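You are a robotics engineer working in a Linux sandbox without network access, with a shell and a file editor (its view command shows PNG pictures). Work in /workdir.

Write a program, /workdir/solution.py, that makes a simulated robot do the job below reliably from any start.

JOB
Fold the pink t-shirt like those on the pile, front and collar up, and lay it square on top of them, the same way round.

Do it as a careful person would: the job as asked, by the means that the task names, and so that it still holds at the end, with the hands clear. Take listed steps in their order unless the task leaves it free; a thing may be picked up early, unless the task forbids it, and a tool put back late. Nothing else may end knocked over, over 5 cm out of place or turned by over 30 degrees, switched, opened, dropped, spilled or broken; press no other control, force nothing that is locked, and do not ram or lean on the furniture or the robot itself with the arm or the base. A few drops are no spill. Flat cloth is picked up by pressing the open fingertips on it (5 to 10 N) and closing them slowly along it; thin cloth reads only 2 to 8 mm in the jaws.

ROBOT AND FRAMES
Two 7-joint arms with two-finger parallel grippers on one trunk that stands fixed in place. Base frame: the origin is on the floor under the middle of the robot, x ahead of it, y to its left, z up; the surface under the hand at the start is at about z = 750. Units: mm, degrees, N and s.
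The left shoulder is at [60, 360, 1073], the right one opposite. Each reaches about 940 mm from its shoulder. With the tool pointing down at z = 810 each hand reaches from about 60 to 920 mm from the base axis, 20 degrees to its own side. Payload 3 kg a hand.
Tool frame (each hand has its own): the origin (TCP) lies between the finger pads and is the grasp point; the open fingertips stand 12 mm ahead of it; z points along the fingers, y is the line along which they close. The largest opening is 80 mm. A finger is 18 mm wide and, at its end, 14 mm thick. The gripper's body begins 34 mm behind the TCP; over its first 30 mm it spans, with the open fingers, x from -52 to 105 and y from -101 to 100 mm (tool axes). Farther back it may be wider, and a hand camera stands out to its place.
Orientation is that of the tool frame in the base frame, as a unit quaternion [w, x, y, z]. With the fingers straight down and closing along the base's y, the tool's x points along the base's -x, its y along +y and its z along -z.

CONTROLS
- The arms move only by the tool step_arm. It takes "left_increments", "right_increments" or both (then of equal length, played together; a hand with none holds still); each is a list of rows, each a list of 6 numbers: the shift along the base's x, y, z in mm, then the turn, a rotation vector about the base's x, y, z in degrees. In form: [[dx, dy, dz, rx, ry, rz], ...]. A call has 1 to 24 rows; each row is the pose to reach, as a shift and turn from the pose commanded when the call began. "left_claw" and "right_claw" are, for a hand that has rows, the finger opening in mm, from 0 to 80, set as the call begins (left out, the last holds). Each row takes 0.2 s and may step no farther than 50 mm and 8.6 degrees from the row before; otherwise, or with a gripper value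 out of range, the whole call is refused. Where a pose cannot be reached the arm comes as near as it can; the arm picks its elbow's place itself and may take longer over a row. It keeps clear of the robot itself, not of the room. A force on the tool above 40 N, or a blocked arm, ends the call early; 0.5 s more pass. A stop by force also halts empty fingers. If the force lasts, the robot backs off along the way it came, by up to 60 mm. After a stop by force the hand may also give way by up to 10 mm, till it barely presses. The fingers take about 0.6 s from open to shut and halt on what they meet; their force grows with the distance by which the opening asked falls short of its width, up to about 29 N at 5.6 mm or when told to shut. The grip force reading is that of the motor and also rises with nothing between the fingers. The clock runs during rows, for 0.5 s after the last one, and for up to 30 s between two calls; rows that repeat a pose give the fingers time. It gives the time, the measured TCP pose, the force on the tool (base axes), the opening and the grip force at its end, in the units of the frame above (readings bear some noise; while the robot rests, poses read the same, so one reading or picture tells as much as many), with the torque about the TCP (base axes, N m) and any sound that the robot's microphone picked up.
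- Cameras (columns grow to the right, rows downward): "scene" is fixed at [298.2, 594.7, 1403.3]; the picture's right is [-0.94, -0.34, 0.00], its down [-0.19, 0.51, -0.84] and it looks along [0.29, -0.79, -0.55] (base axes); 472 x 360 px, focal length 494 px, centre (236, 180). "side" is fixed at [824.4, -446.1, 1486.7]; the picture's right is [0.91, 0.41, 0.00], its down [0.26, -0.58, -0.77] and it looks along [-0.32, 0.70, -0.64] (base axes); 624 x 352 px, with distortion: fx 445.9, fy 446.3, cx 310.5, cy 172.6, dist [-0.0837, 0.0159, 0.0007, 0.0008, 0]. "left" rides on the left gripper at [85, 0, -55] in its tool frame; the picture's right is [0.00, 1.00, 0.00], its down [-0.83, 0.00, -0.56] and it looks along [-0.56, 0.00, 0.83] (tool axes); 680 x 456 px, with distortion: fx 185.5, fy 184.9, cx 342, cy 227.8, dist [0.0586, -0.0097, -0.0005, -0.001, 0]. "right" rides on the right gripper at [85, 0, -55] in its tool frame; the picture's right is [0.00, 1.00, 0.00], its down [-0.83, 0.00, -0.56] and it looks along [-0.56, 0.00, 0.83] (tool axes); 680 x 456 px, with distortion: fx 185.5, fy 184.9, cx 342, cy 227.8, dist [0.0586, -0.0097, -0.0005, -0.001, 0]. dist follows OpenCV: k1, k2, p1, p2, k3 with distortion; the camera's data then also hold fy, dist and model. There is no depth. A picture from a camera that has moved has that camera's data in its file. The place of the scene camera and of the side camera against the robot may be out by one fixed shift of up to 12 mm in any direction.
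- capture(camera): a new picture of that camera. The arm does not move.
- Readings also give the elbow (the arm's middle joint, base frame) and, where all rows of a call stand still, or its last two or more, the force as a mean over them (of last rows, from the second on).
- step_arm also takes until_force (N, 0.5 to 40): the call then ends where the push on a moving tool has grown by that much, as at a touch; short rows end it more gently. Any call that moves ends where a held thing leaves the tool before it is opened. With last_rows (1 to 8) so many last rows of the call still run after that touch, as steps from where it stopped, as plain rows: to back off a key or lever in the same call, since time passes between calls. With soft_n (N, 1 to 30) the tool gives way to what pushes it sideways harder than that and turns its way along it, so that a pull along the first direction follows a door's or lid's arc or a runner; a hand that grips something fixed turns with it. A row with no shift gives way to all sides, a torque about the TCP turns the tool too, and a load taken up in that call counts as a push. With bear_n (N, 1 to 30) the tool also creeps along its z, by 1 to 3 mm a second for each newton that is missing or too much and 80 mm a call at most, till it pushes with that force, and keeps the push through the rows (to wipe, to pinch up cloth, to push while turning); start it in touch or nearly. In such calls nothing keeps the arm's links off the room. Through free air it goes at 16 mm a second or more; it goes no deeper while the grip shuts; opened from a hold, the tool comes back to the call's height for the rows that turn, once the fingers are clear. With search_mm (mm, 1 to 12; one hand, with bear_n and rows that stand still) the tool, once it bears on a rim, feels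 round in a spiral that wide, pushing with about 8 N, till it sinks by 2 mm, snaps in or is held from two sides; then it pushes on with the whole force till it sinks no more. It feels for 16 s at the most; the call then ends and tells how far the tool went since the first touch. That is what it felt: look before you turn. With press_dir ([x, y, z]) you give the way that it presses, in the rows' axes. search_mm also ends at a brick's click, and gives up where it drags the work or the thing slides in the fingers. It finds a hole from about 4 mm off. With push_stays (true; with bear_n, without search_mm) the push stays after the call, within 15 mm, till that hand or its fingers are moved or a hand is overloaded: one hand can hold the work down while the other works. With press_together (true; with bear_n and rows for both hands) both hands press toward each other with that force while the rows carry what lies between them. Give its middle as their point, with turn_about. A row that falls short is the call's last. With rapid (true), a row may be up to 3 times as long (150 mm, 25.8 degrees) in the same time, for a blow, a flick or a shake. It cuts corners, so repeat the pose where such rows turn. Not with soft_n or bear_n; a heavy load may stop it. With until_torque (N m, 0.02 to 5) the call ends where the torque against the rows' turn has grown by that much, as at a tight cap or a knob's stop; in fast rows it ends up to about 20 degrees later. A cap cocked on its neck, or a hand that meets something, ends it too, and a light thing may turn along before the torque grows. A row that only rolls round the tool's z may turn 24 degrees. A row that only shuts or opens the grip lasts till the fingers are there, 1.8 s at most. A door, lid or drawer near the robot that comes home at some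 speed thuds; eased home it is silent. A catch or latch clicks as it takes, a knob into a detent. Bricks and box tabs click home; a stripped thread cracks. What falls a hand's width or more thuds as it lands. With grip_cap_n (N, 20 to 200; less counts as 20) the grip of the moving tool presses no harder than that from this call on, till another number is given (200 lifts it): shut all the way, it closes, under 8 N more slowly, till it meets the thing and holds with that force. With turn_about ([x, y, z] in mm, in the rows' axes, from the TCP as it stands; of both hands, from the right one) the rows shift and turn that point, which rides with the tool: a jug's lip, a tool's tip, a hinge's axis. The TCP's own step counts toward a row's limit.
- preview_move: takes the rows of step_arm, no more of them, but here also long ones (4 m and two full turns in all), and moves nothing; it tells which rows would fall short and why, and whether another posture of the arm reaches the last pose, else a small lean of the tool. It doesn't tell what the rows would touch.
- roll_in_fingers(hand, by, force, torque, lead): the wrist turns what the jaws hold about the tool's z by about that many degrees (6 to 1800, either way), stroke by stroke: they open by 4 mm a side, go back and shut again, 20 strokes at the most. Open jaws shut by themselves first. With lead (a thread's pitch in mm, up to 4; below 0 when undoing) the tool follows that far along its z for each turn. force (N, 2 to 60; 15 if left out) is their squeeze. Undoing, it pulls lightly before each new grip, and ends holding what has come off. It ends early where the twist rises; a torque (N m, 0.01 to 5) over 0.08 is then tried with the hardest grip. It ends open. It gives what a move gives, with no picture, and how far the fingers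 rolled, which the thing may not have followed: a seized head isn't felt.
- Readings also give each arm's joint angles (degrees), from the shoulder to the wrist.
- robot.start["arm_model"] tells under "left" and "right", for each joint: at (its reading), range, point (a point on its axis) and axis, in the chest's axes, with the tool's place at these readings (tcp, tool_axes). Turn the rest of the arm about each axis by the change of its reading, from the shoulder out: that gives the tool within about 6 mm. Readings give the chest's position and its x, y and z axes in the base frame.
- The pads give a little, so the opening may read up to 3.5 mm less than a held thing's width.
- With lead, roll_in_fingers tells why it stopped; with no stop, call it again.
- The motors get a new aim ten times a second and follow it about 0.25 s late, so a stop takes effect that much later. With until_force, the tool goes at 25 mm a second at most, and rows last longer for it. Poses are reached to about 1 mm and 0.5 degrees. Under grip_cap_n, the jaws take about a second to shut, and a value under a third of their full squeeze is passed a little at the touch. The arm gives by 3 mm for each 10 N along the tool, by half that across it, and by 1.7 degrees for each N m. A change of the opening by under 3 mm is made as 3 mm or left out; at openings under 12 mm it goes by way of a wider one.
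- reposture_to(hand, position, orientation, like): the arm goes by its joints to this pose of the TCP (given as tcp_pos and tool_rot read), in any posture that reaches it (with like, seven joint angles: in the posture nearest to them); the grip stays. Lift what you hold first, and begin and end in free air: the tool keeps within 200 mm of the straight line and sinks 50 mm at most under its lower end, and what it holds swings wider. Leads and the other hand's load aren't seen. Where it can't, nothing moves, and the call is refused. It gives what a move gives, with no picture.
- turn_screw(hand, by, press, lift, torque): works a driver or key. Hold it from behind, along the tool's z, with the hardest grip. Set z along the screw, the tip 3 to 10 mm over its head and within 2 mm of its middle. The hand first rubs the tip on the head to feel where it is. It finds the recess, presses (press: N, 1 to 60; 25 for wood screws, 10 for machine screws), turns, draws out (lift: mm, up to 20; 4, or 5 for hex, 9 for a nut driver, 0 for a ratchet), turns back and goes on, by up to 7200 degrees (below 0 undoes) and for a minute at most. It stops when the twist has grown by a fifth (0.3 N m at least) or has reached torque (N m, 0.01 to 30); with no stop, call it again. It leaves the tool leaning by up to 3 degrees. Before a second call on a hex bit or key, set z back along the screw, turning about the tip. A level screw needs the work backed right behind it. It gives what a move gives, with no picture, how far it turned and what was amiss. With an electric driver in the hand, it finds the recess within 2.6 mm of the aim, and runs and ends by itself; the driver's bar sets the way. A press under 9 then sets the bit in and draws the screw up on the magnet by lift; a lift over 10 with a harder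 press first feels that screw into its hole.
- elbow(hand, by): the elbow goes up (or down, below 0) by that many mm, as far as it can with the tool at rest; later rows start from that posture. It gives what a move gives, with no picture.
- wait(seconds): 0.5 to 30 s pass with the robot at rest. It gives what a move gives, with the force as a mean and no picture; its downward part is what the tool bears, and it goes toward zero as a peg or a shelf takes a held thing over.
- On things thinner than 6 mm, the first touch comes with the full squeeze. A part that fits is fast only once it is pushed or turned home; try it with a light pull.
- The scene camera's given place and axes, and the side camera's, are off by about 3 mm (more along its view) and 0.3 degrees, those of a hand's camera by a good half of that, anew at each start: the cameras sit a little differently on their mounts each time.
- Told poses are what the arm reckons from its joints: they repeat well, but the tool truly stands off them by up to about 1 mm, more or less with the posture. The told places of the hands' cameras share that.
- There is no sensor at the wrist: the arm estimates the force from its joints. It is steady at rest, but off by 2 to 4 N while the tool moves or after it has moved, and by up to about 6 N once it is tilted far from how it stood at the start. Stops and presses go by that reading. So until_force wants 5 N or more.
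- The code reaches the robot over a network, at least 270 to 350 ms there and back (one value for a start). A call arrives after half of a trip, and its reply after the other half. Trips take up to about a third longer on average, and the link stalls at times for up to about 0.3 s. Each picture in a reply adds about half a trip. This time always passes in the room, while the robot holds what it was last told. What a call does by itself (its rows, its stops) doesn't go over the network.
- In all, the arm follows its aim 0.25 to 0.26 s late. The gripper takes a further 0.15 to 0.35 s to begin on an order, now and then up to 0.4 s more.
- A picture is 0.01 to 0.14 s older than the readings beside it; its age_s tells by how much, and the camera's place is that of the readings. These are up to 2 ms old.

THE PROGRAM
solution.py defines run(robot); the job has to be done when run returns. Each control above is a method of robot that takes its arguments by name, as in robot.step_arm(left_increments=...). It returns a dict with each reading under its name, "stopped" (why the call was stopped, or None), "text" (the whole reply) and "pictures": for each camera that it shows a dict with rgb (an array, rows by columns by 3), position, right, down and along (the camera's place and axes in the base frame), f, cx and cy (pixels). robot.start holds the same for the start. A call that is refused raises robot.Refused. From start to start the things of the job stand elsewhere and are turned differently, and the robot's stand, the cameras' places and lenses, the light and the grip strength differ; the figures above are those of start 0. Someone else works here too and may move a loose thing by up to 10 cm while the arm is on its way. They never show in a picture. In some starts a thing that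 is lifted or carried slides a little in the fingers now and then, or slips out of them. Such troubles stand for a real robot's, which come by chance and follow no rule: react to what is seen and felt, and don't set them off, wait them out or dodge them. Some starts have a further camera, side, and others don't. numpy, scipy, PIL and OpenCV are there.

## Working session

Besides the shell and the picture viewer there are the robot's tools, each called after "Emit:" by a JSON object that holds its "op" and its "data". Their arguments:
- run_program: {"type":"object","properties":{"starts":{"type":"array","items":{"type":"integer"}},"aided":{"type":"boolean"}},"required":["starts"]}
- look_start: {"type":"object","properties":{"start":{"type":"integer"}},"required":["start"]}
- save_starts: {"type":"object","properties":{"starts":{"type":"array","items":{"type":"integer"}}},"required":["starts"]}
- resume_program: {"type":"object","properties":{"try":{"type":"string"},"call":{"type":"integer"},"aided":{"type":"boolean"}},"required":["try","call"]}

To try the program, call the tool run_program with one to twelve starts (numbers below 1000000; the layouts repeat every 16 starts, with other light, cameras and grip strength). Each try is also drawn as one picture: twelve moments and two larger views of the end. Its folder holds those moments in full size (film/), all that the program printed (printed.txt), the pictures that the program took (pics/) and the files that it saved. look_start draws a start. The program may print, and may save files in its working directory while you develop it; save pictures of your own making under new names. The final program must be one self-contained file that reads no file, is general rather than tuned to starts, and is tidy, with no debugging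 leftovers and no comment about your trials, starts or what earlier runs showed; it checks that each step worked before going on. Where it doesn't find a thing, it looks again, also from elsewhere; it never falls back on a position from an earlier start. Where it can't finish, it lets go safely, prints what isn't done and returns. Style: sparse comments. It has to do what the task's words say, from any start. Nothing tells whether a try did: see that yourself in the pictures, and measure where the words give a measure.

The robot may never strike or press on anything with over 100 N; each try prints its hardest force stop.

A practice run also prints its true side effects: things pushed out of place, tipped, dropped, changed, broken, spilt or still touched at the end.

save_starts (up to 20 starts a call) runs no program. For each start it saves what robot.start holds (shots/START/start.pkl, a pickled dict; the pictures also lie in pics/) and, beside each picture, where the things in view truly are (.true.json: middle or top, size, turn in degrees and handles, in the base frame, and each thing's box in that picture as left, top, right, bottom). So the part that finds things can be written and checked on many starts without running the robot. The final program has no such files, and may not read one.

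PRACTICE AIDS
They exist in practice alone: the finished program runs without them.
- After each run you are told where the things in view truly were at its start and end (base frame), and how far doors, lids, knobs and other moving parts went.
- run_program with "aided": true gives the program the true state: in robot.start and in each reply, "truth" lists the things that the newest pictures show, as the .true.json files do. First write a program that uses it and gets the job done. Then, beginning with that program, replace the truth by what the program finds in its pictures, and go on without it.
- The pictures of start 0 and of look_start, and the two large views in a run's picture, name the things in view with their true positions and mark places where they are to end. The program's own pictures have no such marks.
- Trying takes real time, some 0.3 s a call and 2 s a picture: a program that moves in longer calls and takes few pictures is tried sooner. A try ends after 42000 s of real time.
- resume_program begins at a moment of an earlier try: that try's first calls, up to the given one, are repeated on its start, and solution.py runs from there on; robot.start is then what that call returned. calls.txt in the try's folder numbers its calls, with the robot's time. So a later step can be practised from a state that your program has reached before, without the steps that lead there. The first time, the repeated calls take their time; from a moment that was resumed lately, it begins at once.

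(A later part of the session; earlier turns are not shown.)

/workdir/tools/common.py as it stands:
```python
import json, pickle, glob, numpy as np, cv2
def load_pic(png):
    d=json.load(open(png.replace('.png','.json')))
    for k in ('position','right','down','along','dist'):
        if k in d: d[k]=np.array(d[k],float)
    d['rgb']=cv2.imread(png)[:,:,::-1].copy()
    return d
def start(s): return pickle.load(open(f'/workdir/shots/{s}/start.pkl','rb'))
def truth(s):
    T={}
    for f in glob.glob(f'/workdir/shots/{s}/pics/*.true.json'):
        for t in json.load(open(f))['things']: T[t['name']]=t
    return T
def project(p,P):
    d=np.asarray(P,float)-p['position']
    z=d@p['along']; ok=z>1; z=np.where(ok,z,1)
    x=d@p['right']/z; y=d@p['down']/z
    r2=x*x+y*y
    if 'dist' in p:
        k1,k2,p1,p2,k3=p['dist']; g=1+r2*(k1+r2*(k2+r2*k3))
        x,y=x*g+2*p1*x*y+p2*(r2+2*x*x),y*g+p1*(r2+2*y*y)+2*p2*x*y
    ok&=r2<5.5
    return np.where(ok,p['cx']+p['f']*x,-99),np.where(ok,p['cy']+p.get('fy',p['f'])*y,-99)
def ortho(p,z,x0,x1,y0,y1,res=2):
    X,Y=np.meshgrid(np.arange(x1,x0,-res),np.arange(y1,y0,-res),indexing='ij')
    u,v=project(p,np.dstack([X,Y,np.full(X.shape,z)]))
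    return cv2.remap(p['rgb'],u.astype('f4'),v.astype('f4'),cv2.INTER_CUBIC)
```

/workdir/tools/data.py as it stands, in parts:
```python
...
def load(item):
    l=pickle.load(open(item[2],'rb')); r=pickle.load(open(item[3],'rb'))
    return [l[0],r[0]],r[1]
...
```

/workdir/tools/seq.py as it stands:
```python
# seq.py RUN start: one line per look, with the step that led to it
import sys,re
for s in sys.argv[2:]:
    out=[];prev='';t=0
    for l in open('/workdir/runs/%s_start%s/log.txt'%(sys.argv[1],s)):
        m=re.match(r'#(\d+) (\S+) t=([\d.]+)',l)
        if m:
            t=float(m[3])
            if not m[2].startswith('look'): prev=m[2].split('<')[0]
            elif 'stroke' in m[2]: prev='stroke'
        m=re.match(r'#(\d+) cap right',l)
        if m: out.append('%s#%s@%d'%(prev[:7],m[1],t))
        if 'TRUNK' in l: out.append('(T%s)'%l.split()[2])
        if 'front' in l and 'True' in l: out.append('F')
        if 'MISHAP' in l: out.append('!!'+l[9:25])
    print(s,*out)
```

Emit:
{"op": "run_program", "data": {"starts": [128,129,130,133,134,137,140,141,143,135,138,139], "aided": true}}

```text
start 128: the program ran to its end; ended at 192 s after 77 calls; force stops 0; side effects: none; picture: runs/017_start128/film.png
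truly, at the start (base frame, mm): pink t-shirt middle [602.0, 41.0, 772.0], its own corners (two of the hem, then the upper outer ends) [[549.0, 25.0, 753.0], [607.0, 46.0, 752.0], [627.0, -25.0, 751.0], [574.0, 161.0, 751.0]], the middle of its top edge [652.0, 70.0, 752.0], 22% lying open; folded teal t-shirt middle [540.0, -414.0, 781.0], turned -89.0 degrees; folded cream t-shirt middle [550.0, -410.0, 760.0], turned -91.0 degrees; light switch rocker middle [985.0, 200.0, 1193.0], turned to 7.0 degrees (shut -7.0, open 7.0)
truly, at the end (base frame, mm): pink t-shirt middle [518.0, -417.0, 803.0], its own corners (two of the hem, then the upper outer ends) [[649.0, -310.0, 782.0], [622.0, -533.0, 752.0], [512.0, -381.0, 801.0], [510.0, -455.0, 796.0]], the middle of its top edge [637.0, -420.0, 793.0], 31% lying open; folded teal t-shirt middle [540.0, -414.0, 781.0], turned -89.0 degrees; folded cream t-shirt middle [550.0, -410.0, 760.0], turned -91.0 degrees; perforated press basket middle [605.0, -660.0, 775.0], turned -90.0 degrees; black press plate middle [495.0, -675.0, 765.0], turned -90.0 degrees
truly, parts that move: light switch rocker turns from -7 (shut) to 7 (open) degrees: 7 at the start, 7 to 7 on the way, 7 at the end
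cap 191 4738

start 129: the program ran to its end; ended at 244 s after 91 calls; force stops 0; side effects: none; picture: runs/017_start129/film.png
truly, at the start (base frame, mm): pink t-shirt middle [644.0, 26.0, 772.0], its own corners (two of the hem, then the upper outer ends) [[592.0, 6.0, 753.0], [649.0, 31.0, 752.0], [672.0, -38.0, 751.0], [608.0, 144.0, 751.0]], the middle of its top edge [692.0, 58.0, 752.0], 22% lying open; folded teal t-shirt middle [640.0, -414.0, 781.0], turned -89.0 degrees; folded cream t-shirt middle [650.0, -410.0, 760.0], turned -91.0 degrees
truly, at the end (base frame, mm): pink t-shirt middle [611.0, -419.0, 807.0], its own corners (two of the hem, then the upper outer ends) [[718.0, -322.0, 802.0], [748.0, -476.0, 806.0], [625.0, -385.0, 813.0], [594.0, -448.0, 802.0]], the middle of its top edge [724.0, -432.0, 796.0], 27% lying open; folded teal t-shirt middle [640.0, -414.0, 781.0], turned -89.0 degrees; folded cream t-shirt middle [650.0, -410.0, 760.0], turned -91.0 degrees; perforated press basket middle [705.0, -660.0, 775.0], turned -90.0 degrees; black press plate middle [595.0, -675.0, 765.0], turned -90.0 degrees
cap 243 5608

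start 130: the program ran to its end; ended at 304 s after 118 calls; force stops 0; side effects: none; picture: runs/017_start130/film.png
truly, at the start (base frame, mm): pink t-shirt middle [646.0, -221.0, 772.0], its own corners (two of the hem, then the upper outer ends) [[605.0, -259.0, 753.0], [648.0, -214.0, 752.0], [696.0, -270.0, 751.0], [569.0, -125.0, 751.0]], the middle of its top edge [679.0, -174.0, 752.0], 21% lying open; folded teal t-shirt middle [540.0, -665.0, 781.0], turned -89.0 degrees; folded cream t-shirt middle [550.0, -661.0, 760.0], turned -91.0 degrees
truly, at the end (base frame, mm): pink t-shirt middle [569.0, -197.0, 755.0], its own corners (two of the hem, then the upper outer ends) [[684.0, 32.0, 756.0], [800.0, -254.0, 765.0], [554.0, -448.0, 759.0], [390.0, -41.0, 759.0]], the middle of its top edge [387.0, -270.0, 752.0], 90% lying open; light switch rocker middle [986.0, -50.0, 1193.0], turned to 7.0 degrees (shut -7.0, open 7.0)
truly, parts that move: light switch rocker turns from -7 (shut) to 7 (open) degrees: 7 at the start, 7 to 7 on the way, 7 at the end
cap 302 6698

start 133: the program ran to its end; ended at 172 s after 65 calls; force stops 0; side effects: none; picture: runs/017_start133/film.png
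truly, at the start (base frame, mm): pink t-shirt middle [587.0, -282.0, 772.0], its own corners (two of the hem, then the upper outer ends) [[532.0, -290.0, 753.0], [592.0, -278.0, 752.0], [601.0, -351.0, 751.0], [577.0, -159.0, 751.0]], the middle of its top edge [641.0, -261.0, 752.0], 22% lying open; folded teal t-shirt middle [540.0, -714.0, 781.0], turned -89.0 degrees; folded cream t-shirt middle [550.0, -710.0, 760.0], turned -91.0 degrees; light switch rocker middle [986.0, -100.0, 1193.0], turned to 7.0 degrees (shut -7.0, open 7.0)
truly, at the end (base frame, mm): pink t-shirt middle [512.0, -716.0, 809.0], its own corners (two of the hem, then the upper outer ends) [[608.0, -668.0, 796.0], [596.0, -748.0, 800.0], [516.0, -705.0, 807.0], [528.0, -750.0, 806.0]], the middle of its top edge [619.0, -719.0, 801.0], 24% lying open; folded teal t-shirt middle [540.0, -714.0, 781.0], turned -89.0 degrees; folded cream t-shirt middle [550.0, -710.0, 760.0], turned -91.0 degrees; perforated press basket middle [605.0, -960.0, 775.0], turned -90.0 degrees; black press plate middle [495.0, -975.0, 765.0], turned -90.0 degrees
truly, parts that move: light switch rocker turns from -7 (shut) to 7 (open) degrees: 7 at the start, 7 to 7 on the way, 7 at the end; door lever turns from 0 (shut) to 40 (open) degrees: -0 at the start, -0 to -0 on the way, -0 at the end
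done 171 4511

start 134: the program ran to its end; ended at 289 s after 117 calls; force stops 0; side effects: none; picture: runs/017_start134/film.png
truly, at the start (base frame, mm): pink t-shirt middle [650.0, -221.0, 772.0], its own corners (two of the hem, then the upper outer ends) [[607.0, -256.0, 753.0], [653.0, -215.0, 752.0], [698.0, -273.0, 751.0], [579.0, -121.0, 751.0]], the middle of its top edge [686.0, -176.0, 752.0], 22% lying open; folded teal t-shirt middle [590.0, -614.0, 781.0], turned -89.0 degrees; folded cream t-shirt middle [600.0, -610.0, 760.0], turned -91.0 degrees
truly, at the end (base frame, mm): pink t-shirt middle [576.0, -620.0, 810.0], its own corners (two of the hem, then the upper outer ends) [[705.0, -546.0, 808.0], [701.0, -703.0, 806.0], [541.0, -564.0, 812.0], [523.0, -598.0, 812.0]], the middle of its top edge [678.0, -631.0, 799.0], 25% lying open; folded teal t-shirt middle [590.0, -614.0, 781.0], turned -89.0 degrees; folded cream t-shirt middle [600.0, -610.0, 760.0], turned -91.0 degrees; perforated press basket middle [655.0, -860.0, 775.0], turned -90.0 degrees; black press plate middle [545.0, -875.0, 765.0], turned -90.0 degrees
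truly, parts that move: door lever turns from 0 (shut) to 40 (open) degrees: -0 at the start, -0 to -0 on the way, -0 at the end
done 288 6827

start 137: the program ran to its end; ended at 211 s after 80 calls; force stops 0; side effects: none; picture: runs/017_start137/film.png
truly, at the start (base frame, mm): pink t-shirt middle [644.0, -182.0, 772.0], its own corners (two of the hem, then the upper outer ends) [[598.0, -213.0, 753.0], [648.0, -175.0, 752.0], [687.0, -237.0, 751.0], [582.0, -75.0, 751.0]], the middle of its top edge [684.0, -139.0, 752.0], 22% lying open; folded teal t-shirt middle [590.0, -664.0, 781.0], turned -89.0 degrees; folded cream t-shirt middle [600.0, -660.0, 760.0], turned -91.0 degrees
truly, at the end (base frame, mm): pink t-shirt middle [549.0, -674.0, 805.0], its own corners (two of the hem, then the upper outer ends) [[673.0, -579.0, 805.0], [684.0, -769.0, 805.0], [524.0, -643.0, 804.0], [534.0, -712.0, 796.0]], the middle of its top edge [660.0, -675.0, 826.0], 29% lying open; folded teal t-shirt middle [590.0, -664.0, 781.0], turned -89.0 degrees; folded cream t-shirt middle [600.0, -660.0, 760.0], turned -91.0 degrees; perforated press basket middle [655.0, -910.0, 775.0], turned -90.0 degrees; black press plate middle [545.0, -925.0, 765.0], turned -90.0 degrees
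cap 210 5172

start 140: the program ran to its end; ended at 261 s after 104 calls; force stops 0; side effects: none; picture: runs/017_start140/film.png
truly, at the start (base frame, mm): pink t-shirt middle [607.0, 29.0, 772.0], its own corners (two of the hem, then the upper outer ends) [[558.0, 3.0, 753.0], [611.0, 35.0, 752.0], [643.0, -32.0, 751.0], [558.0, 142.0, 752.0]], the middle of its top edge [651.0, 66.0, 752.0], 22% lying open; folded teal t-shirt middle [540.0, -415.0, 781.0], turned -89.0 degrees; folded cream t-shirt middle [550.0, -411.0, 760.0], turned -91.0 degrees
truly, at the end (base frame, mm): pink t-shirt middle [522.0, -403.0, 810.0], its own corners (two of the hem, then the upper outer ends) [[626.0, -299.0, 760.0], [630.0, -475.0, 796.0], [497.0, -354.0, 802.0], [485.0, -366.0, 806.0]], the middle of its top edge [616.0, -405.0, 793.0], 26% lying open; folded teal t-shirt middle [540.0, -415.0, 781.0], turned -89.0 degrees; folded cream t-shirt middle [550.0, -411.0, 760.0], turned -91.0 degrees; perforated press basket middle [605.0, -660.0, 775.0], turned -90.0 degrees; black press plate middle [495.0, -675.0, 765.0], turned -90.0 degrees
truly, parts that move: door lever turns from 0 (shut) to 40 (open) degrees: -0 at the start, -0 to -0 on the way, -0 at the end
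cap 260 6132

start 141: the program ran to its end; ended at 301 s after 117 calls; force stops 0; side effects: pink tee is still touched; picture: runs/017_start141/film.png
truly, at the start (base frame, mm): pink t-shirt middle [701.0, -206.0, 772.0], its own corners (two of the hem, then the upper outer ends) [[661.0, -244.0, 753.0], [703.0, -199.0, 752.0], [752.0, -254.0, 751.0], [622.0, -111.0, 752.0]], the middle of its top edge [733.0, -158.0, 752.0], 22% lying open; folded teal t-shirt middle [640.0, -614.0, 781.0], turned -89.0 degrees; folded cream t-shirt middle [650.0, -610.0, 760.0], turned -91.0 degrees
truly, at the end (base frame, mm): pink t-shirt middle [787.0, -211.0, 762.0], its own corners (two of the hem, then the upper outer ends) [[738.0, 8.0, 752.0], [768.0, 14.0, 777.0], [691.0, -291.0, 757.0], [677.0, -336.0, 752.0]], the middle of its top edge [861.0, -400.0, 757.0], 36% lying open; folded cream t-shirt middle [650.0, -610.0, 760.0], turned -91.0 degrees; folded teal t-shirt middle [640.0, -614.0, 781.0], turned -89.0 degrees
cap 301 6758

start 143: the program ran to its end; ended at 157 s after 65 calls; force stops 0; side effects: none; picture: runs/017_start143/film.png
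truly, at the start (base frame, mm): pink t-shirt middle [668.0, -224.0, 772.0], its own corners (two of the hem, then the upper outer ends) [[615.0, -240.0, 753.0], [673.0, -219.0, 752.0], [692.0, -290.0, 751.0], [641.0, -104.0, 751.0]], the middle of its top edge [719.0, -196.0, 752.0], 22% lying open; folded teal t-shirt middle [640.0, -665.0, 781.0], turned -89.0 degrees; folded cream t-shirt middle [650.0, -661.0, 760.0], turned -91.0 degrees
truly, at the end (base frame, mm): pink t-shirt middle [599.0, -663.0, 806.0], its own corners (two of the hem, then the upper outer ends) [[729.0, -597.0, 798.0], [748.0, -723.0, 793.0], [564.0, -643.0, 801.0], [570.0, -692.0, 797.0]], the middle of its top edge [706.0, -648.0, 827.0], 27% lying open; folded teal t-shirt middle [640.0, -665.0, 781.0], turned -89.0 degrees; folded cream t-shirt middle [650.0, -661.0, 760.0], turned -91.0 degrees; perforated press basket middle [705.0, -910.0, 775.0], turned -90.0 degrees; black press plate middle [595.0, -925.0, 765.0], turned -90.0 degrees
done 156 4330

start 135: the program ran to its end; ended at 301 s after 109 calls; force stops 0; side effects: pink tee is still touched; picture: runs/017_start135/film.png
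truly, at the start (base frame, mm): pink t-shirt middle [570.0, -221.0, 772.0], its own corners (two of the hem, then the upper outer ends) [[520.0, -246.0, 753.0], [574.0, -215.0, 752.0], [605.0, -282.0, 751.0], [522.0, -108.0, 751.0]], the middle of its top edge [615.0, -184.0, 752.0], 22% lying open; folded teal t-shirt middle [540.0, -615.0, 781.0], turned -89.0 degrees; folded cream t-shirt middle [550.0, -611.0, 760.0], turned -91.0 degrees
truly, at the end (base frame, mm): pink t-shirt middle [369.0, 33.0, 907.0], its own corners (two of the hem, then the upper outer ends) [[363.0, 53.0, 756.0], [329.0, 75.0, 841.0], [374.0, 10.0, 1144.0], [282.0, 18.0, 714.0]], the middle of its top edge [372.0, 44.0, 951.0], 14% lying open; folded teal t-shirt middle [540.0, -615.0, 781.0], turned -89.0 degrees; folded cream t-shirt middle [550.0, -611.0, 760.0], turned -91.0 degrees
truly, parts that move: door lever turns from 0 (shut) to 40 (open) degrees: -0 at the start, -0 to -0 on the way, -0 at the end
cap 301 6659

start 138: the program ran to its end; ended at 301 s after 106 calls; force stops 0; side effects: pink tee is still touched; picture: runs/017_start138/film.png
truly, at the start (base frame, mm): pink t-shirt middle [550.0, -251.0, 772.0], its own corners (two of the hem, then the upper outer ends) [[496.0, -264.0, 753.0], [555.0, -246.0, 752.0], [570.0, -318.0, 751.0], [529.0, -130.0, 752.0]], the middle of its top edge [602.0, -226.0, 752.0], 22% lying open; light switch rocker middle [936.0, 0.0, 1193.0], turned to 7.0 degrees (shut -7.0, open 7.0); folded teal t-shirt middle [490.0, -614.0, 781.0], turned -89.0 degrees; folded cream t-shirt middle [500.0, -610.0, 760.0], turned -91.0 degrees
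truly, at the end (base frame, mm): pink t-shirt middle [424.0, -263.0, 1020.0], its own corners (two of the hem, then the upper outer ends) [[470.0, -419.0, 812.0], [388.0, -118.0, 844.0], [377.0, -60.0, 1154.0], [450.0, -468.0, 1140.0]], the middle of its top edge [350.0, -254.0, 1047.0], 24% lying open; folded teal t-shirt middle [490.0, -615.0, 781.0], turned -89.0 degrees; folded cream t-shirt middle [500.0, -610.0, 760.0], turned -91.0 degrees
truly, parts that move: light switch rocker turns from -7 (shut) to 7 (open) degrees: 7 at the start, 7 to 7 on the way, 7 at the end; door lever turns from 0 (shut) to 40 (open) degrees: -0 at the start, -0 to -0 on the way, -0 at the end
cap 301 7172

start 139: the program ran to its end; ended at 303 s after 120 calls; force stops 0; side effects: pink tee is still touched; picture: runs/017_start139/film.png
truly, at the start (base frame, mm): pink t-shirt middle [590.0, -245.0, 772.0], its own corners (two of the hem, then the upper outer ends) [[537.0, -264.0, 753.0], [594.0, -240.0, 752.0], [617.0, -310.0, 751.0], [557.0, -126.0, 752.0]], the middle of its top edge [639.0, -214.0, 752.0], 22% lying open; folded teal t-shirt middle [490.0, -614.0, 781.0], turned -89.0 degrees; folded cream t-shirt middle [500.0, -610.0, 760.0], turned -91.0 degrees
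truly, at the end (base frame, mm): pink t-shirt middle [553.0, -159.0, 756.0], its own corners (two of the hem, then the upper outer ends) [[696.0, 35.0, 776.0], [785.0, -207.0, 763.0], [448.0, -204.0, 779.0], [383.0, -6.0, 755.0]], the middle of its top edge [388.0, -266.0, 752.0], 74% lying open; folded cream t-shirt middle [500.0, -610.0, 760.0], turned -91.0 degrees; folded teal t-shirt middle [490.0, -615.0, 781.0], turned -89.0 degrees
truly, parts that move: door lever turns from 0 (shut) to 40 (open) degrees: -0 at the start, -0 to -0 on the way, -0 at the end
cap 303 6832
```

```bash
cd /workdir && cp src/job.py src/job_017.py && cp src/shirt.py src/shirt_017.py && python tools/seq.py 017 128 129 130 133 134 137 140 141 143 135 138 139 2>&1 | cut -c1-900
```

```text
128 #3@1 view_fr#5@4 (T13.9) take_lo#10@21 stretch#24@58 (T16.4) stretch#33@82 (T7.5) lay_by_#41@101 (T3.2) fold#47@115 fold#53@127 fold#60@140 fold#67@165 view_fr#69@169 view_fr#77@190 F
129 #3@2 view_fr#5@5 (T12.6) take_lo#10@22 stretch#23@61 (T20.7) take_lo#33@92 stretch#41@116 (T23.9) stretch#49@140 (T8.6) lay_by_#56@160 (T2.4) fold#62@174 fold#68@186 fold#75@199 fold#81@216 view_fr#83@218 view_fr#91@243 F
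130 #3@2 view_fr#5@5 (T14.3) take_lo#15@32 stretch#23@50 (T22.3) stretch#32@76 (T10.6) lay_by_#40@98 (T3.0) fold#46@112 fold#53@125 fold#59@142 fold#66@166 view_fr#68@168 view_fr#77@188 F !!it is not square (T8.3) take_lo#92@231 stretch#101@255 (T31.0) stretch#110@280 (T10.1) lay_by_#118@302 (T3.5)
133 #3@2 view_fr#5@6 (T13.6) take_lo#14@38 stretch#23@61 (T9.8) lay_by_#30@80 (T2.3) fold#36@96 fold#42@109 fold#48@127 fold#55@147 view_fr#57@149 view_fr#65@171 F
134 #3@2 view_fr#5@5 (T12.7) take_lo#14@36 stretch#22@59 (T25.3) take_lo#33@92 stretch#41@109 (T32.5) take_lo#53@145 stretch#63@165 (T7.8) lay_by_#70@183 (T2.0) F F lay_by_#78@205 (T1.7) fold#84@217 fold#91@230 fold#97@243 fold#105@263 view_fr#107@265 view_fr#117@288 F
137 #3@2 view_fr#5@6 (T12.2) take_lo#15@39 stretch#24@64 (T23.1) stretch#33@90 (T23.1) stretch#41@114 (T9.4) lay_by_#49@135 (T3.1) fold#55@150 fold#62@163 fold#69@183 view_fr#71@187 view_fr#80@210 F
140 #3@1 view_fr#5@5 (T13.2) take_lo#10@20 stretch#23@61 (T26.5) stretch#31@84 (T28.5) take_lo#43@114 stretch#51@136 (T17.3) stretch#60@160 (T11.2) lay_by_#67@178 (T3.4) fold#73@189 fold#80@207 fold#87@220 fold#94@239 view_fr#96@241 view_fr#104@260 F
141 #3@2 view_fr#5@6 (T13.0) take_lo#13@30 stretch#21@49 (T29.1) stretch#29@72 (T9.2) lay_by_#36@93 (T3.8) fold#42@106 fold#49@120 fold#56@141 view_fr#58@144 view_fr#67@166 F !!it is not smooth (T7.5) !!an arm fell shor !!an arm fell shor set_dow#86@212 (T24.0) !!an arm fell shor set_dow#99@240 (T13.2) take_lo#108@273 stretch#116@296 (T29.6)
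143 #3@2 view_fr#5@5 (T14.0) take_lo#14@36 stretch#22@54 (T8.0) lay_by_#29@73 (T2.4) fold#35@86 fold#41@98 fold#47@111 fold#55@132 view_fr#57@135 view_fr#65@156 F
135 #3@2 view_fr#5@5 (T12.4) take_lo#14@35 stretch#23@56 (T25.6) stretch#31@80 (T8.6) lay_by_#38@98 (T2.8) fold#44@117 fold#50@131 fold#56@149 view_fr#58@152 view_fr#66@172 F !!it is not square (T8.6) take_lo#78@211 stretch#86@233 (T29.7) take_lo#96@265 stretch#104@284 (T19.7) !!the cloth slippe
138 #3@1 view_fr#5@5 (T13.2) take_lo#14@33 !!the cloth slippe take_lo#20@54 stretch#28@71 (T23.6) stretch#37@98 (T7.7) take_lo#49@133 stretch#57@155 (T26.9) stretch#66@180 (T34.8) take_lo#75@212 stretch#83@234 (T25.9) take_lo#92@264 stretch#102@284 (T30.4)
139 #3@2 view_fr#5@6 (T12.6) take_lo#14@34 stretch#23@57 (T24.0) stretch#32@80 (T3.6) lay_by_#40@105 (T2.4) fold#46@118 fold#52@133 fold#58@144 fold#64@162 view_fr#66@164 view_fr#74@184 !!it is not square (T7.8) take_lo#92@225 stretch#100@248 (T22.0) stretch#110@271 (T9.3) lay_by_#117@291 (T3.4)
```

```bash
cd /workdir && cat tools/seq.py tools/top.py tools/topz.py tools/stackstat.py; for s in 128 129 130 133 134 137 140 141 143 135 138 139; do echo "== $s"; grep -E "VARIANT|MISHAP|FLAWS|SLAB|furrows" runs/017_start$s/log.txt | cut -c1-150; done
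```

```text
# seq.py RUN start: one line per look, with the step that led to it
import sys,re
for s in sys.argv[2:]:
    out=[];prev='';t=0
    for l in open('/workdir/runs/%s_start%s/log.txt'%(sys.argv[1],s)):
        m=re.match(r'#(\d+) (\S+) t=([\d.]+)',l)
        if m:
            t=float(m[3])
            if not m[2].startswith('look'): prev=m[2].split('<')[0]
            elif 'stroke' in m[2]: prev='stroke'
        m=re.match(r'#(\d+) cap right',l)
        if m: out.append('%s#%s@%d'%(prev[:7],m[1],t))
        if 'TRUNK' in l: out.append('(T%s)'%l.split()[2])
        if 'front' in l and 'True' in l: out.append('F')
        if 'MISHAP' in l: out.append('!!'+l[9:25])
    print(s,*out)
import sys,pickle; sys.path.insert(0,'/workdir/tools')
from common import *; from sheet import sheet
def top(f,res=1.2,size=660,z=755,centre=None,marks=True):
    p,t=pickle.load(open(f,'rb'))
    if centre is None:
        sys.path.insert(0,'/workdir/src'); import core
        v=core.View(p); m=core.biggest(core.opened(v.pink,8)); P=core.places(m)
        centre=np.round((P.min(0)+P.max(0))/2,-1) if len(P) else np.array([600,-200])
    x0,x1,y0,y1=centre[0]-size/2,centre[0]+size/2,centre[1]-size/2,centre[1]+size/2
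    im=ortho(p,z,x0,x1,y0,y1,res)[:,:,::-1].copy()
    im=np.clip(im*(150/np.percentile(im,85)),0,255).astype(np.uint8)
    px=lambda q:(int((y1-q[1])/res),int((x1-q[0])/res))
    for x in range(int(x0//100+1)*100,int(x1),100):
        cv2.putText(im,str(x),(0,px((x,0))[1]+4),0,0.35,(255,255,255),1)
        for y in range(int(y0//100+1)*100,int(y1),100): cv2.circle(im,px((x,y)),1,(255,255,255),-1)
    for y in range(int(y0//100+1)*100,int(y1),100): cv2.putText(im,str(y),(px((0,y))[0]-12,im.shape[0]-3),0,0.35,(255,255,255),1)
    if t and marks:
        for q,c in zip(t['own_corners']+[t['neck']],[(255,0,0),(255,255,0),(0,255,0),(0,255,255),(0,0,0)]): cv2.circle(im,px(q),3,c,1)
    return im
if __name__=='__main__':
    cols,w=int(sys.argv[1]),int(sys.argv[2]); fs=sys.argv[3:]
    cv2.imwrite('/workdir/v/a.png',sheet([top(f,660/w) for f in fs],cols,w,[f.split('start')[-1][:-4] for f in fs]))
# topz.py cols width size z files...
import sys; sys.path.insert(0,'/workdir/tools')
from top import *
cols,w,size,z=map(int,sys.argv[1:5]); fs=sys.argv[5:]
cv2.imwrite('/workdir/v/a.png',sheet([top(f,size/w,size,z) for f in fs],cols,w,[f.split('start')[-1][:-4] for f in fs]))
import sys,pickle,glob,re,numpy as np
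src=''.join(open('/workdir/src/%s.py'%n).read() for n in('core','shirt','job')); exec(src)
run=sys.argv[1]
for d in sorted(glob.glob('/workdir/runs/%s_*'%run)):
    L=open(d+'/log.txt').read().split('\n'); hit=False
    for l in L:
        m=re.match(r'  PILE \[(\S+),(\S+)\] angle (\S+) LxW (\S+) (\S+)',l)
        if m: P=[float(x) for x in m.groups()]
        if re.match(r'#\d+ stack ',l) or re.match(r'#\d+ (lay_on|carry)',l): hit=True
        m=re.match(r'#(\d+) cap right',l)
        if m and hit:
            hit=False; pic,t=pickle.load(open('%s/cap%03d_right.pkl'%(d,int(m[1])),'rb')); v=View(pic,54)
            mask=biggest(closed(opened(v.pink,3),4)); s=Slab(mask,P[2])
            vee=[s.end(-1,y*(s.width/2-25))-s.end(-1,0) for y in(1,-1)]
            zone=np.stack(np.meshgrid(np.linspace(-s.length/2+20,s.length/2-60,80),np.linspace(-55,55,56)),-1); pts=s.centre+turned(zone,s.angle)
            red=np.log(v.rgb[...,0]+4); prt=grown(closed((v.red>0.85)&v.seen,8),6)
            valley=cv2.morphologyEx(cv2.GaussianBlur(red,(0,0),1.0),cv2.MORPH_BLACKHAT,disc(20))
            val=sample(valley,pts)[sample(prt,pts)<0.1]
            print(d[-3:],m[1],'pile',P,'off',turned(s.centre-P[:2],-P[2]).round(),'ang %.1f'%wrap(s.angle-P[2]),'LxW %d %d over %d fill %.2f'%(s.length,s.width,s.overhang,s.fill),'vee',np.round(vee),'valley',np.percentile(val,[80,90,97]).round(2),'print %d'%area(closed((v.red>0.85)&mask,8)), 'top',t['top_z'])
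== 128
VARIANT (12, 0, 0.25) 0 (0, 14, 48) 70.0
  SLAB [569.6,-2.7] angle 181.6 LxW 428.7 204.1 over 13.2 fill 94.5
  SLAB [468,-7] angle 180.0 LxW 210.0 196.0 over 7.0 fill 98.7
  SLAB [530,-424.4] angle -3.9 LxW 214.6 214.3 over 7.6 fill 92.9
  furrows 9.0
  FLAWS ["its size differs from the pile's", 'it is not square on the pile']
== 129
VARIANT (0, 15, 0.25) 0 (0, 21, 60) 70.0
  SLAB [619.4,-3.4] angle 178.3 LxW 423.2 196.1 over 18.1 fill 96.9
  SLAB [525.7,6.7] angle 176.8 LxW 203.3 198.3 over 23.9 fill 99.9
  SLAB [621,-412.5] angle 7.7 LxW 201.7 200.1 over 13.4 fill 97.2
  furrows 10.9
  FLAWS ['it is not square on the pile', 'a part of it sticks out']
== 130
VARIANT (6, 0, 0.25) 28 (0, 14, 48) 70.0
  SLAB [576.2,-167.4] angle 206.6 LxW 417.9 191.7 over 9.2 fill 99.1
  SLAB [495.2,-214.8] angle 204.1 LxW 205.1 195.7 over 10.0 fill 96.8
  SLAB [552,-680.8] angle -6.8 LxW 216.7 185.8 over 6.6 fill 91.7
  furrows 12.9
  FLAWS ['it is not square on the pile']
  MISHAP it is not square on the pile
== 133
VARIANT (-8, 30, 0.3) 0 (0, 27, 72) 70.0
  SLAB [574.4,-230.8] angle 203.9 LxW 403.3 190.0 over 10.4 fill 97.1
  SLAB [491.1,-271.2] angle 203.4 LxW 208.8 190.9 over 3.7 fill 94.8
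  SLAB [521.2,-717.8] angle 2.4 LxW 207.3 185.6 over 4.9 fill 92.9
  furrows 7.7
  FLAWS []
== 134
VARIANT (12, 0, 0.25) 0 (0, 21, 60) 70.0
  SLAB [636.3,-167.1] angle 25.1 LxW 427.8 177.5 over 17.6 fill 98.8
  SLAB [737.9,-117.9] angle 23.6 LxW 206.1 179.2 over 7.6 fill 99.7
  SLAB [596.4,-621.5] angle 356.8 LxW 205.7 178.3 over 10.4 fill 98.0
  furrows 7.1
  FLAWS []
== 137
VARIANT (0, 15, 0.25) 0 (0, 27, 72) 70.0
  SLAB [590.8,-177.3] angle 202.4 LxW 424.1 199.7 over 25.5 fill 102.3
  SLAB [494.7,-214.7] angle 201.8 LxW 202.6 208.8 over 19.5 fill 97.4
  SLAB [559.5,-672.8] angle 0.8 LxW 209.9 204.0 over 14.2 fill 99.5
  furrows 6.3
  FLAWS ['it is not square on the pile', 'a part of it sticks out']
== 140
VARIANT (6, 0, 0.25) 28 (0, 21, 60) 70.0
  SLAB [570.5,-17.8] angle 185.2 LxW 427.9 190.7 over 19.1 fill 97.7
  SLAB [472.9,-30.3] angle 185.9 LxW 206.0 194.8 over 12.1 fill 99.4
  SLAB [538.1,-404.8] angle 6.8 LxW 215.9 204.0 over 5.7 fill 86.9
  furrows 20.7
  FLAWS ['a part of it sticks out', 'it is not smooth']
== 141
VARIANT (-8, 30, 0.3) 0 (0, 21, 60) 70.0
  SLAB [625.1,-99] angle 194.3 LxW 423.6 189.0 over 15.3 fill 100.4
  SLAB [528.6,-125.3] angle 197.3 LxW 199.9 189.9 over 11.7 fill 97.4
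  SLAB [641.1,-616.9] angle 4.0 LxW 199.8 182.7 over 7.1 fill 93.3
  furrows 18.1
  FLAWS ['it is not smooth']
  MISHAP it is not smooth
  MISHAP an arm fell short
  MISHAP an arm fell short
  MISHAP an arm fell short
== 143
VARIANT (12, 0, 0.25) 0 (0, 27, 72) 70.0
  SLAB [638.9,-163.5] angle 205.4 LxW 426.8 196.9 over 10.0 fill 96.6
  SLAB [526.2,-220.1] angle 200.5 LxW 218.0 197.6 over 14.2 fill 97.6
  SLAB [623,-671] angle -0.0 LxW 228.0 192.9 over 6.5 fill 89.5
  furrows 8.2
  FLAWS []
== 135
VARIANT (0, 15, 0.25) 0 (0, 14, 48) 70.0
  SLAB [582.5,-138.1] angle 201.0 LxW 415.6 191.9 over 24.5 fill 102.7
  SLAB [490.5,-170] angle 199.1 LxW 203.0 201.6 over 21.6 fill 98.9
  SLAB [561.3,-616.7] angle 2.7 LxW 231.3 192.1 over 11.2 fill 87.4
  furrows 29.3
  FLAWS ['it is not square on the pile', 'a part of it sticks out', 'it is not smooth']
  MISHAP it is not square on the pile and a part of it sticks out and it is not smooth
  MISHAP the cloth slipped out
== 138
VARIANT (6, 0, 0.25) 28 (0, 27, 72) 70.0
  MISHAP the cloth slipped out
== 139
VARIANT (-8, 30, 0.3) 0 (0, 21, 60) 70.0
  SLAB [588.4,-176.6] angle 203.9 LxW 413.1 185.1 over 11.1 fill 97.5
  SLAB [503.3,-214.8] angle 205.3 LxW 214.7 181.9 over 7.1 fill 97.0
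  SLAB [507.8,-616.9] angle 2.7 LxW 235.8 163.4 over 26.6 fill 93.2
  furrows 10.5
  FLAWS ['it is not square on the pile', 'a part of it sticks out', 'its front is not up']
  MISHAP it is not square on the pile and a part of it sticks out and its front is not up
```

```bash
cd /workdir && F=""; for x in 128:077 129:091 130:077 133:065 134:117 137:080 140:104 141:067 143:065 135:066 139:074; do F="$F runs/017_start${x%:*}/cap${x#*:}_right.pkl"; done; python tools/topz.py 4 480 380 804 $F; python tools/stackstat.py 017
```

```text
128 77 pile [534.9, -415.8, 1.7, 208.0, 172.1] off [-5. -8.] ang -5.6 LxW 214 214 over 7 fill 0.93 vee [ 3. 20.] valley [0.04 0.09 0.18] print 3888 top 843.0
129 91 pile [636.2, -416.2, 1.8, 207.2, 174.1] off [-15.   4.] ang 5.9 LxW 201 200 over 13 fill 0.97 vee [12.  6.] valley [0.04 0.11 0.37] print 3020 top 852.0
130 77 pile [541.0, -663.8, 2.2, 205.1, 170.1] off [ 10. -17.] ang -9.0 LxW 216 185 over 6 fill 0.92 vee [ 9. 17.] valley [0.06 0.13 0.43] print 3392 top 840.0
133 65 pile [536.4, -715.0, 1.8, 205.6, 171.2] off [-15.  -2.] ang 0.6 LxW 207 185 over 4 fill 0.93 vee [ 7. 10.] valley [0.05 0.08 0.13] print 2936 top 859.0
134 117 pile [591.6, -613.3, 362.1, 206.1, 172.1] off [ 4. -8.] ang -5.3 LxW 205 178 over 10 fill 0.98 vee [ 7. 11.] valley [0.05 0.07 0.16] print 4064 top 852.0
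135 66 pile [539.9, -613.3, 2.1, 207.1, 172.1] off [21. -4.] ang 0.6 LxW 231 192 over 11 fill 0.87 vee [13. 25.] valley [0.17 0.29 0.45] print 3780 top 842.0
137 80 pile [586.6, -666.5, 2.0, 208.0, 172.2] off [-27.  -5.] ang -1.2 LxW 209 204 over 14 fill 0.99 vee [-9.  3.] valley [0.04 0.06 0.13] print 3936 top 835.0
139 74 pile [486.0, -615.5, 2.0, 206.7, 170.2] off [22. -2.] ang 0.7 LxW 235 163 over 26 fill 0.93 vee [15. 16.] valley [0.07 0.1  0.16] print 904 top 840.0
140 104 pile [538.9, -411.7, 1.7, 208.3, 173.4] off [-1.  7.] ang 5.1 LxW 215 204 over 5 fill 0.87 vee [29.  9.] valley [0.11 0.21 0.31] print 2620 top 877.0
141 67 pile [639.8, -613.9, 1.9, 205.9, 170.1] off [ 1. -3.] ang 2.1 LxW 199 182 over 7 fill 0.93 vee [20.  9.] valley [0.12 0.18 0.47] print 1732 top 868.0
143 65 pile [637.8, -664.2, 1.7, 203.8, 169.7] off [-15.  -6.] ang -1.7 LxW 228 192 over 6 fill 0.89 vee [-4. 10.] valley [0.05 0.08 0.12] print 3760 top 838.0
```

View /workdir/v/a.png

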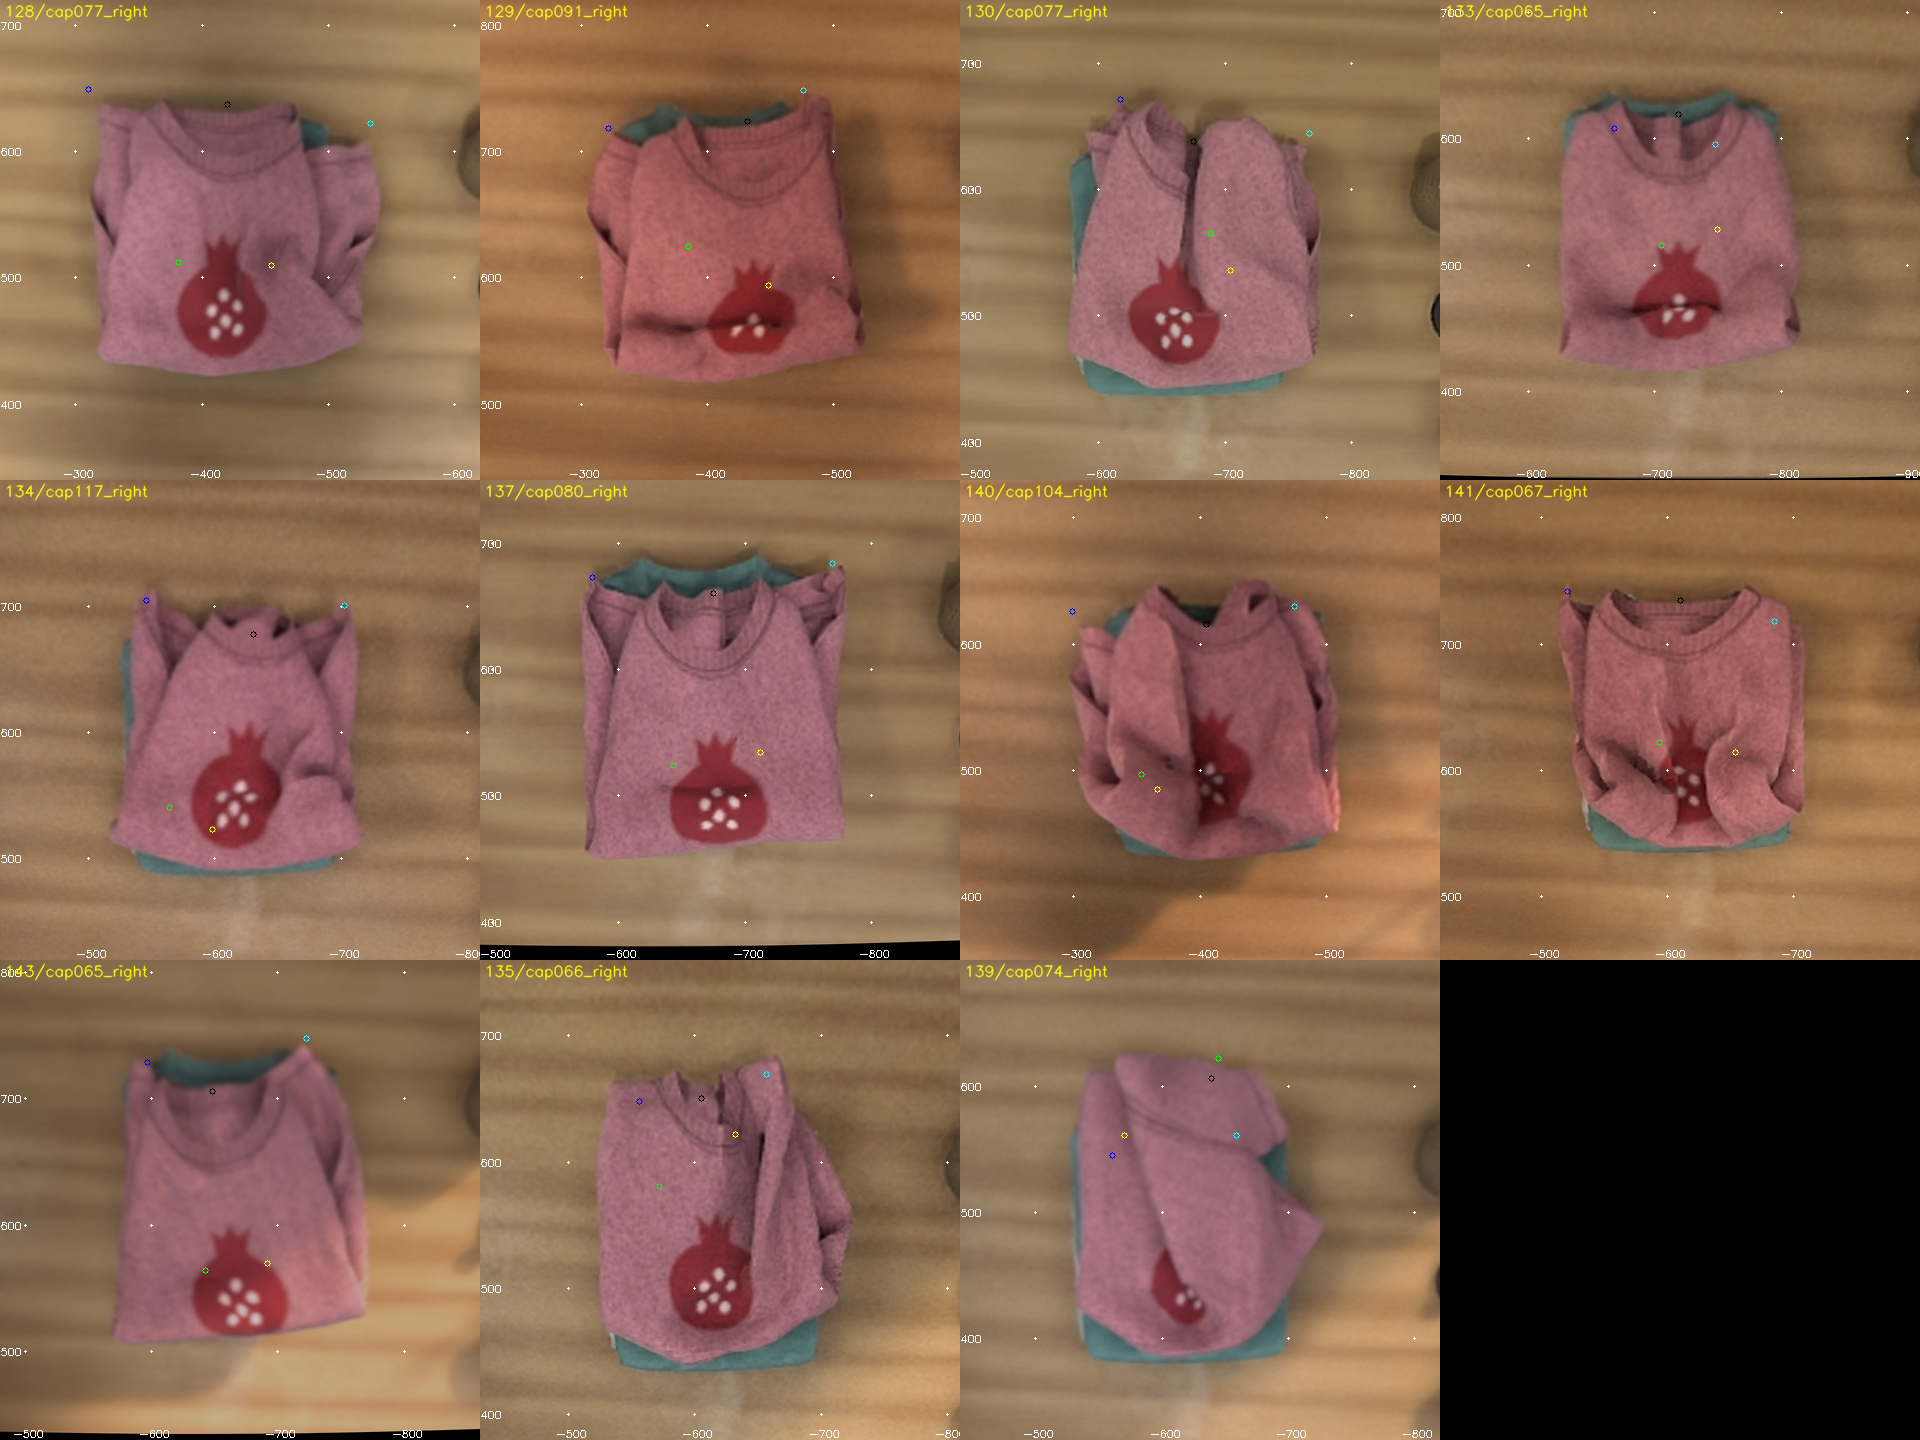

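```bash
cd /workdir && python - <<'E'
import pickle,json,glob
for x in ['133:065','137:080','143:065','134:117']:
    s,n=x.split(':'); p,t=pickle.load(open(f'runs/017_start{s}/cap{n}_right.pkl','rb')); print(t)
f=glob.glob('shots/0/*true.json')+glob.glob('shots/0/*/*true.json'); print(f)
print(json.dumps(json.load(open(f[0])))[:2500])
E
F=""; for x in 128:067 129:081 130:066 133:055 134:105 137:069 140:094 141:056 143:055 135:056 139:064; do F="$F runs/017_start${x%:*}/cap${x#*:}_right.pkl"; done; python tools/topz.py 4 480 380 770 $F; cp v/a.png v/b.png; ls runs/017_start133 runs/017_start133/film
```

```text
{'name': 'pink t-shirt', 'centre': [512.0, -716.0, 809.0], 'corners': [[440.0, -632.0, 836.0], [445.0, -803.0, 833.0], [620.0, -785.0, 795.0], [623.0, -644.0, 808.0]], 'top_z': 859.0, 'own_corners': [[608.0, -668.0, 796.0], [596.0, -748.0, 800.0], [516.0, -705.0, 807.0], [528.0, -750.0, 806.0]], 'lies_open': 0.24, 'neck': [619.0, -719.0, 801.0]}
{'name': 'pink t-shirt', 'centre': [549.0, -674.0, 805.0], 'corners': [[466.0, -576.0, 823.0], [473.0, -770.0, 820.0], [685.0, -775.0, 796.0], [674.0, -572.0, 797.0]], 'top_z': 835.0, 'own_corners': [[673.0, -579.0, 805.0], [684.0, -769.0, 805.0], [524.0, -643.0, 804.0], [534.0, -712.0, 796.0]], 'lies_open': 0.29, 'neck': [660.0, -675.0, 826.0]}
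{'name': 'pink t-shirt', 'centre': [599.0, -663.0, 806.0], 'corners': [[519.0, -572.0, 824.0], [532.0, -765.0, 818.0], [748.0, -723.0, 793.0], [731.0, -583.0, 801.0]], 'top_z': 838.0, 'own_corners': [[729.0, -597.0, 798.0], [748.0, -723.0, 793.0], [564.0, -643.0, 801.0], [570.0, -692.0, 797.0]], 'lies_open': 0.27, 'neck': [706.0, -648.0, 827.0]}
{'name': 'pink t-shirt', 'centre': [576.0, -620.0, 810.0], 'corners': [[513.0, -703.0, 835.0], [698.0, -710.0, 797.0], [704.0, -538.0, 801.0], [514.0, -524.0, 808.0]], 'top_z': 852.0, 'own_corners': [[705.0, -546.0, 808.0], [701.0, -703.0, 806.0], [541.0, -564.0, 812.0], [523.0, -598.0, 812.0]], 'lies_open': 0.25, 'neck': [678.0, -631.0, 799.0]}
['shots/0/pics/000_side.true.json', 'shots/0/pics/000_scene.true.json', 'shots/0/pics/000_right.true.json', 'shots/0/pics/000_left.true.json']
{"time_s": 0.0, "things": [{"name": "pink t-shirt", "centre": [602.0, 41.0, 772.0], "corners": [[490.0, 38.0, 765.0], [593.0, -54.0, 767.0], [712.0, 57.0, 760.0], [563.0, 163.0, 755.0]], "top_z": 815.0, "own_corners": [[549.0, 24.0, 753.0], [607.0, 46.0, 752.0], [627.0, -25.0, 751.0], [574.0, 160.0, 751.0]], "lies_open": 0.22, "neck": [652.0, 69.0, 752.0], "box": [259, 233, 368, 324]}, {"name": "folded teal t-shirt", "centre": [540.0, -415.0, 781.0], "size": [189.0, 229.0, 21.0], "yaw": -89.0, "tilt": 0, "foot_top_z": [771.0, 792.0]}, {"name": "folded cream t-shirt", "centre": [550.0, -411.0, 760.0], "size": [189.0, 229.0, 21.0], "yaw": -91.0, "tilt": 0, "foot_top_z": [748.0, 772.0]}, {"name": "perforated press basket", "centre": [605.0, -660.0, 775.0], "size": [68.0, 68.0, 50.0], "yaw": -90.0, "tilt": 0, "foot_top_z": [750.0, 800.0]}, {"name": "light switch rocker", "centre": [986.0, 200.0, 1193.0], "handles": [[986.0, 200.0, 1173.0]], "moves": "turns",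 "axis": [0.0, -1.0, 0.0], "pivot": [987.0, 200.0, 1193.0], "now": 7.0, "shut_open": [-7.0, 7.0], "box": [607, 66, 628, 117]}]}
runs/017_start133:
calls.txt
cap002_left.pkl
cap003_right.pkl
cap005_right.pkl
cap009_left.pkl
cap014_right.pkl
cap022_left.pkl
cap023_right.pkl
cap029_left.pkl
cap030_right.pkl
cap035_left.pkl
cap036_right.pkl
cap041_left.pkl
cap042_right.pkl
cap047_left.pkl
cap048_right.pkl
cap054_left.pkl
cap055_right.pkl
cap057_right.pkl
cap065_right.pkl
film
film.png
log.txt
peek061_right.pkl
pics
printed.txt
solution.py

runs/017_start133/film:
00_0s.png
01_13s.png
02_30s.png
03_42s.png
04_54s.png
05_69s.png
06_90s.png
07_103s.png
08_120s.png
09_139s.png
10_157s.png
11_172s.png
```

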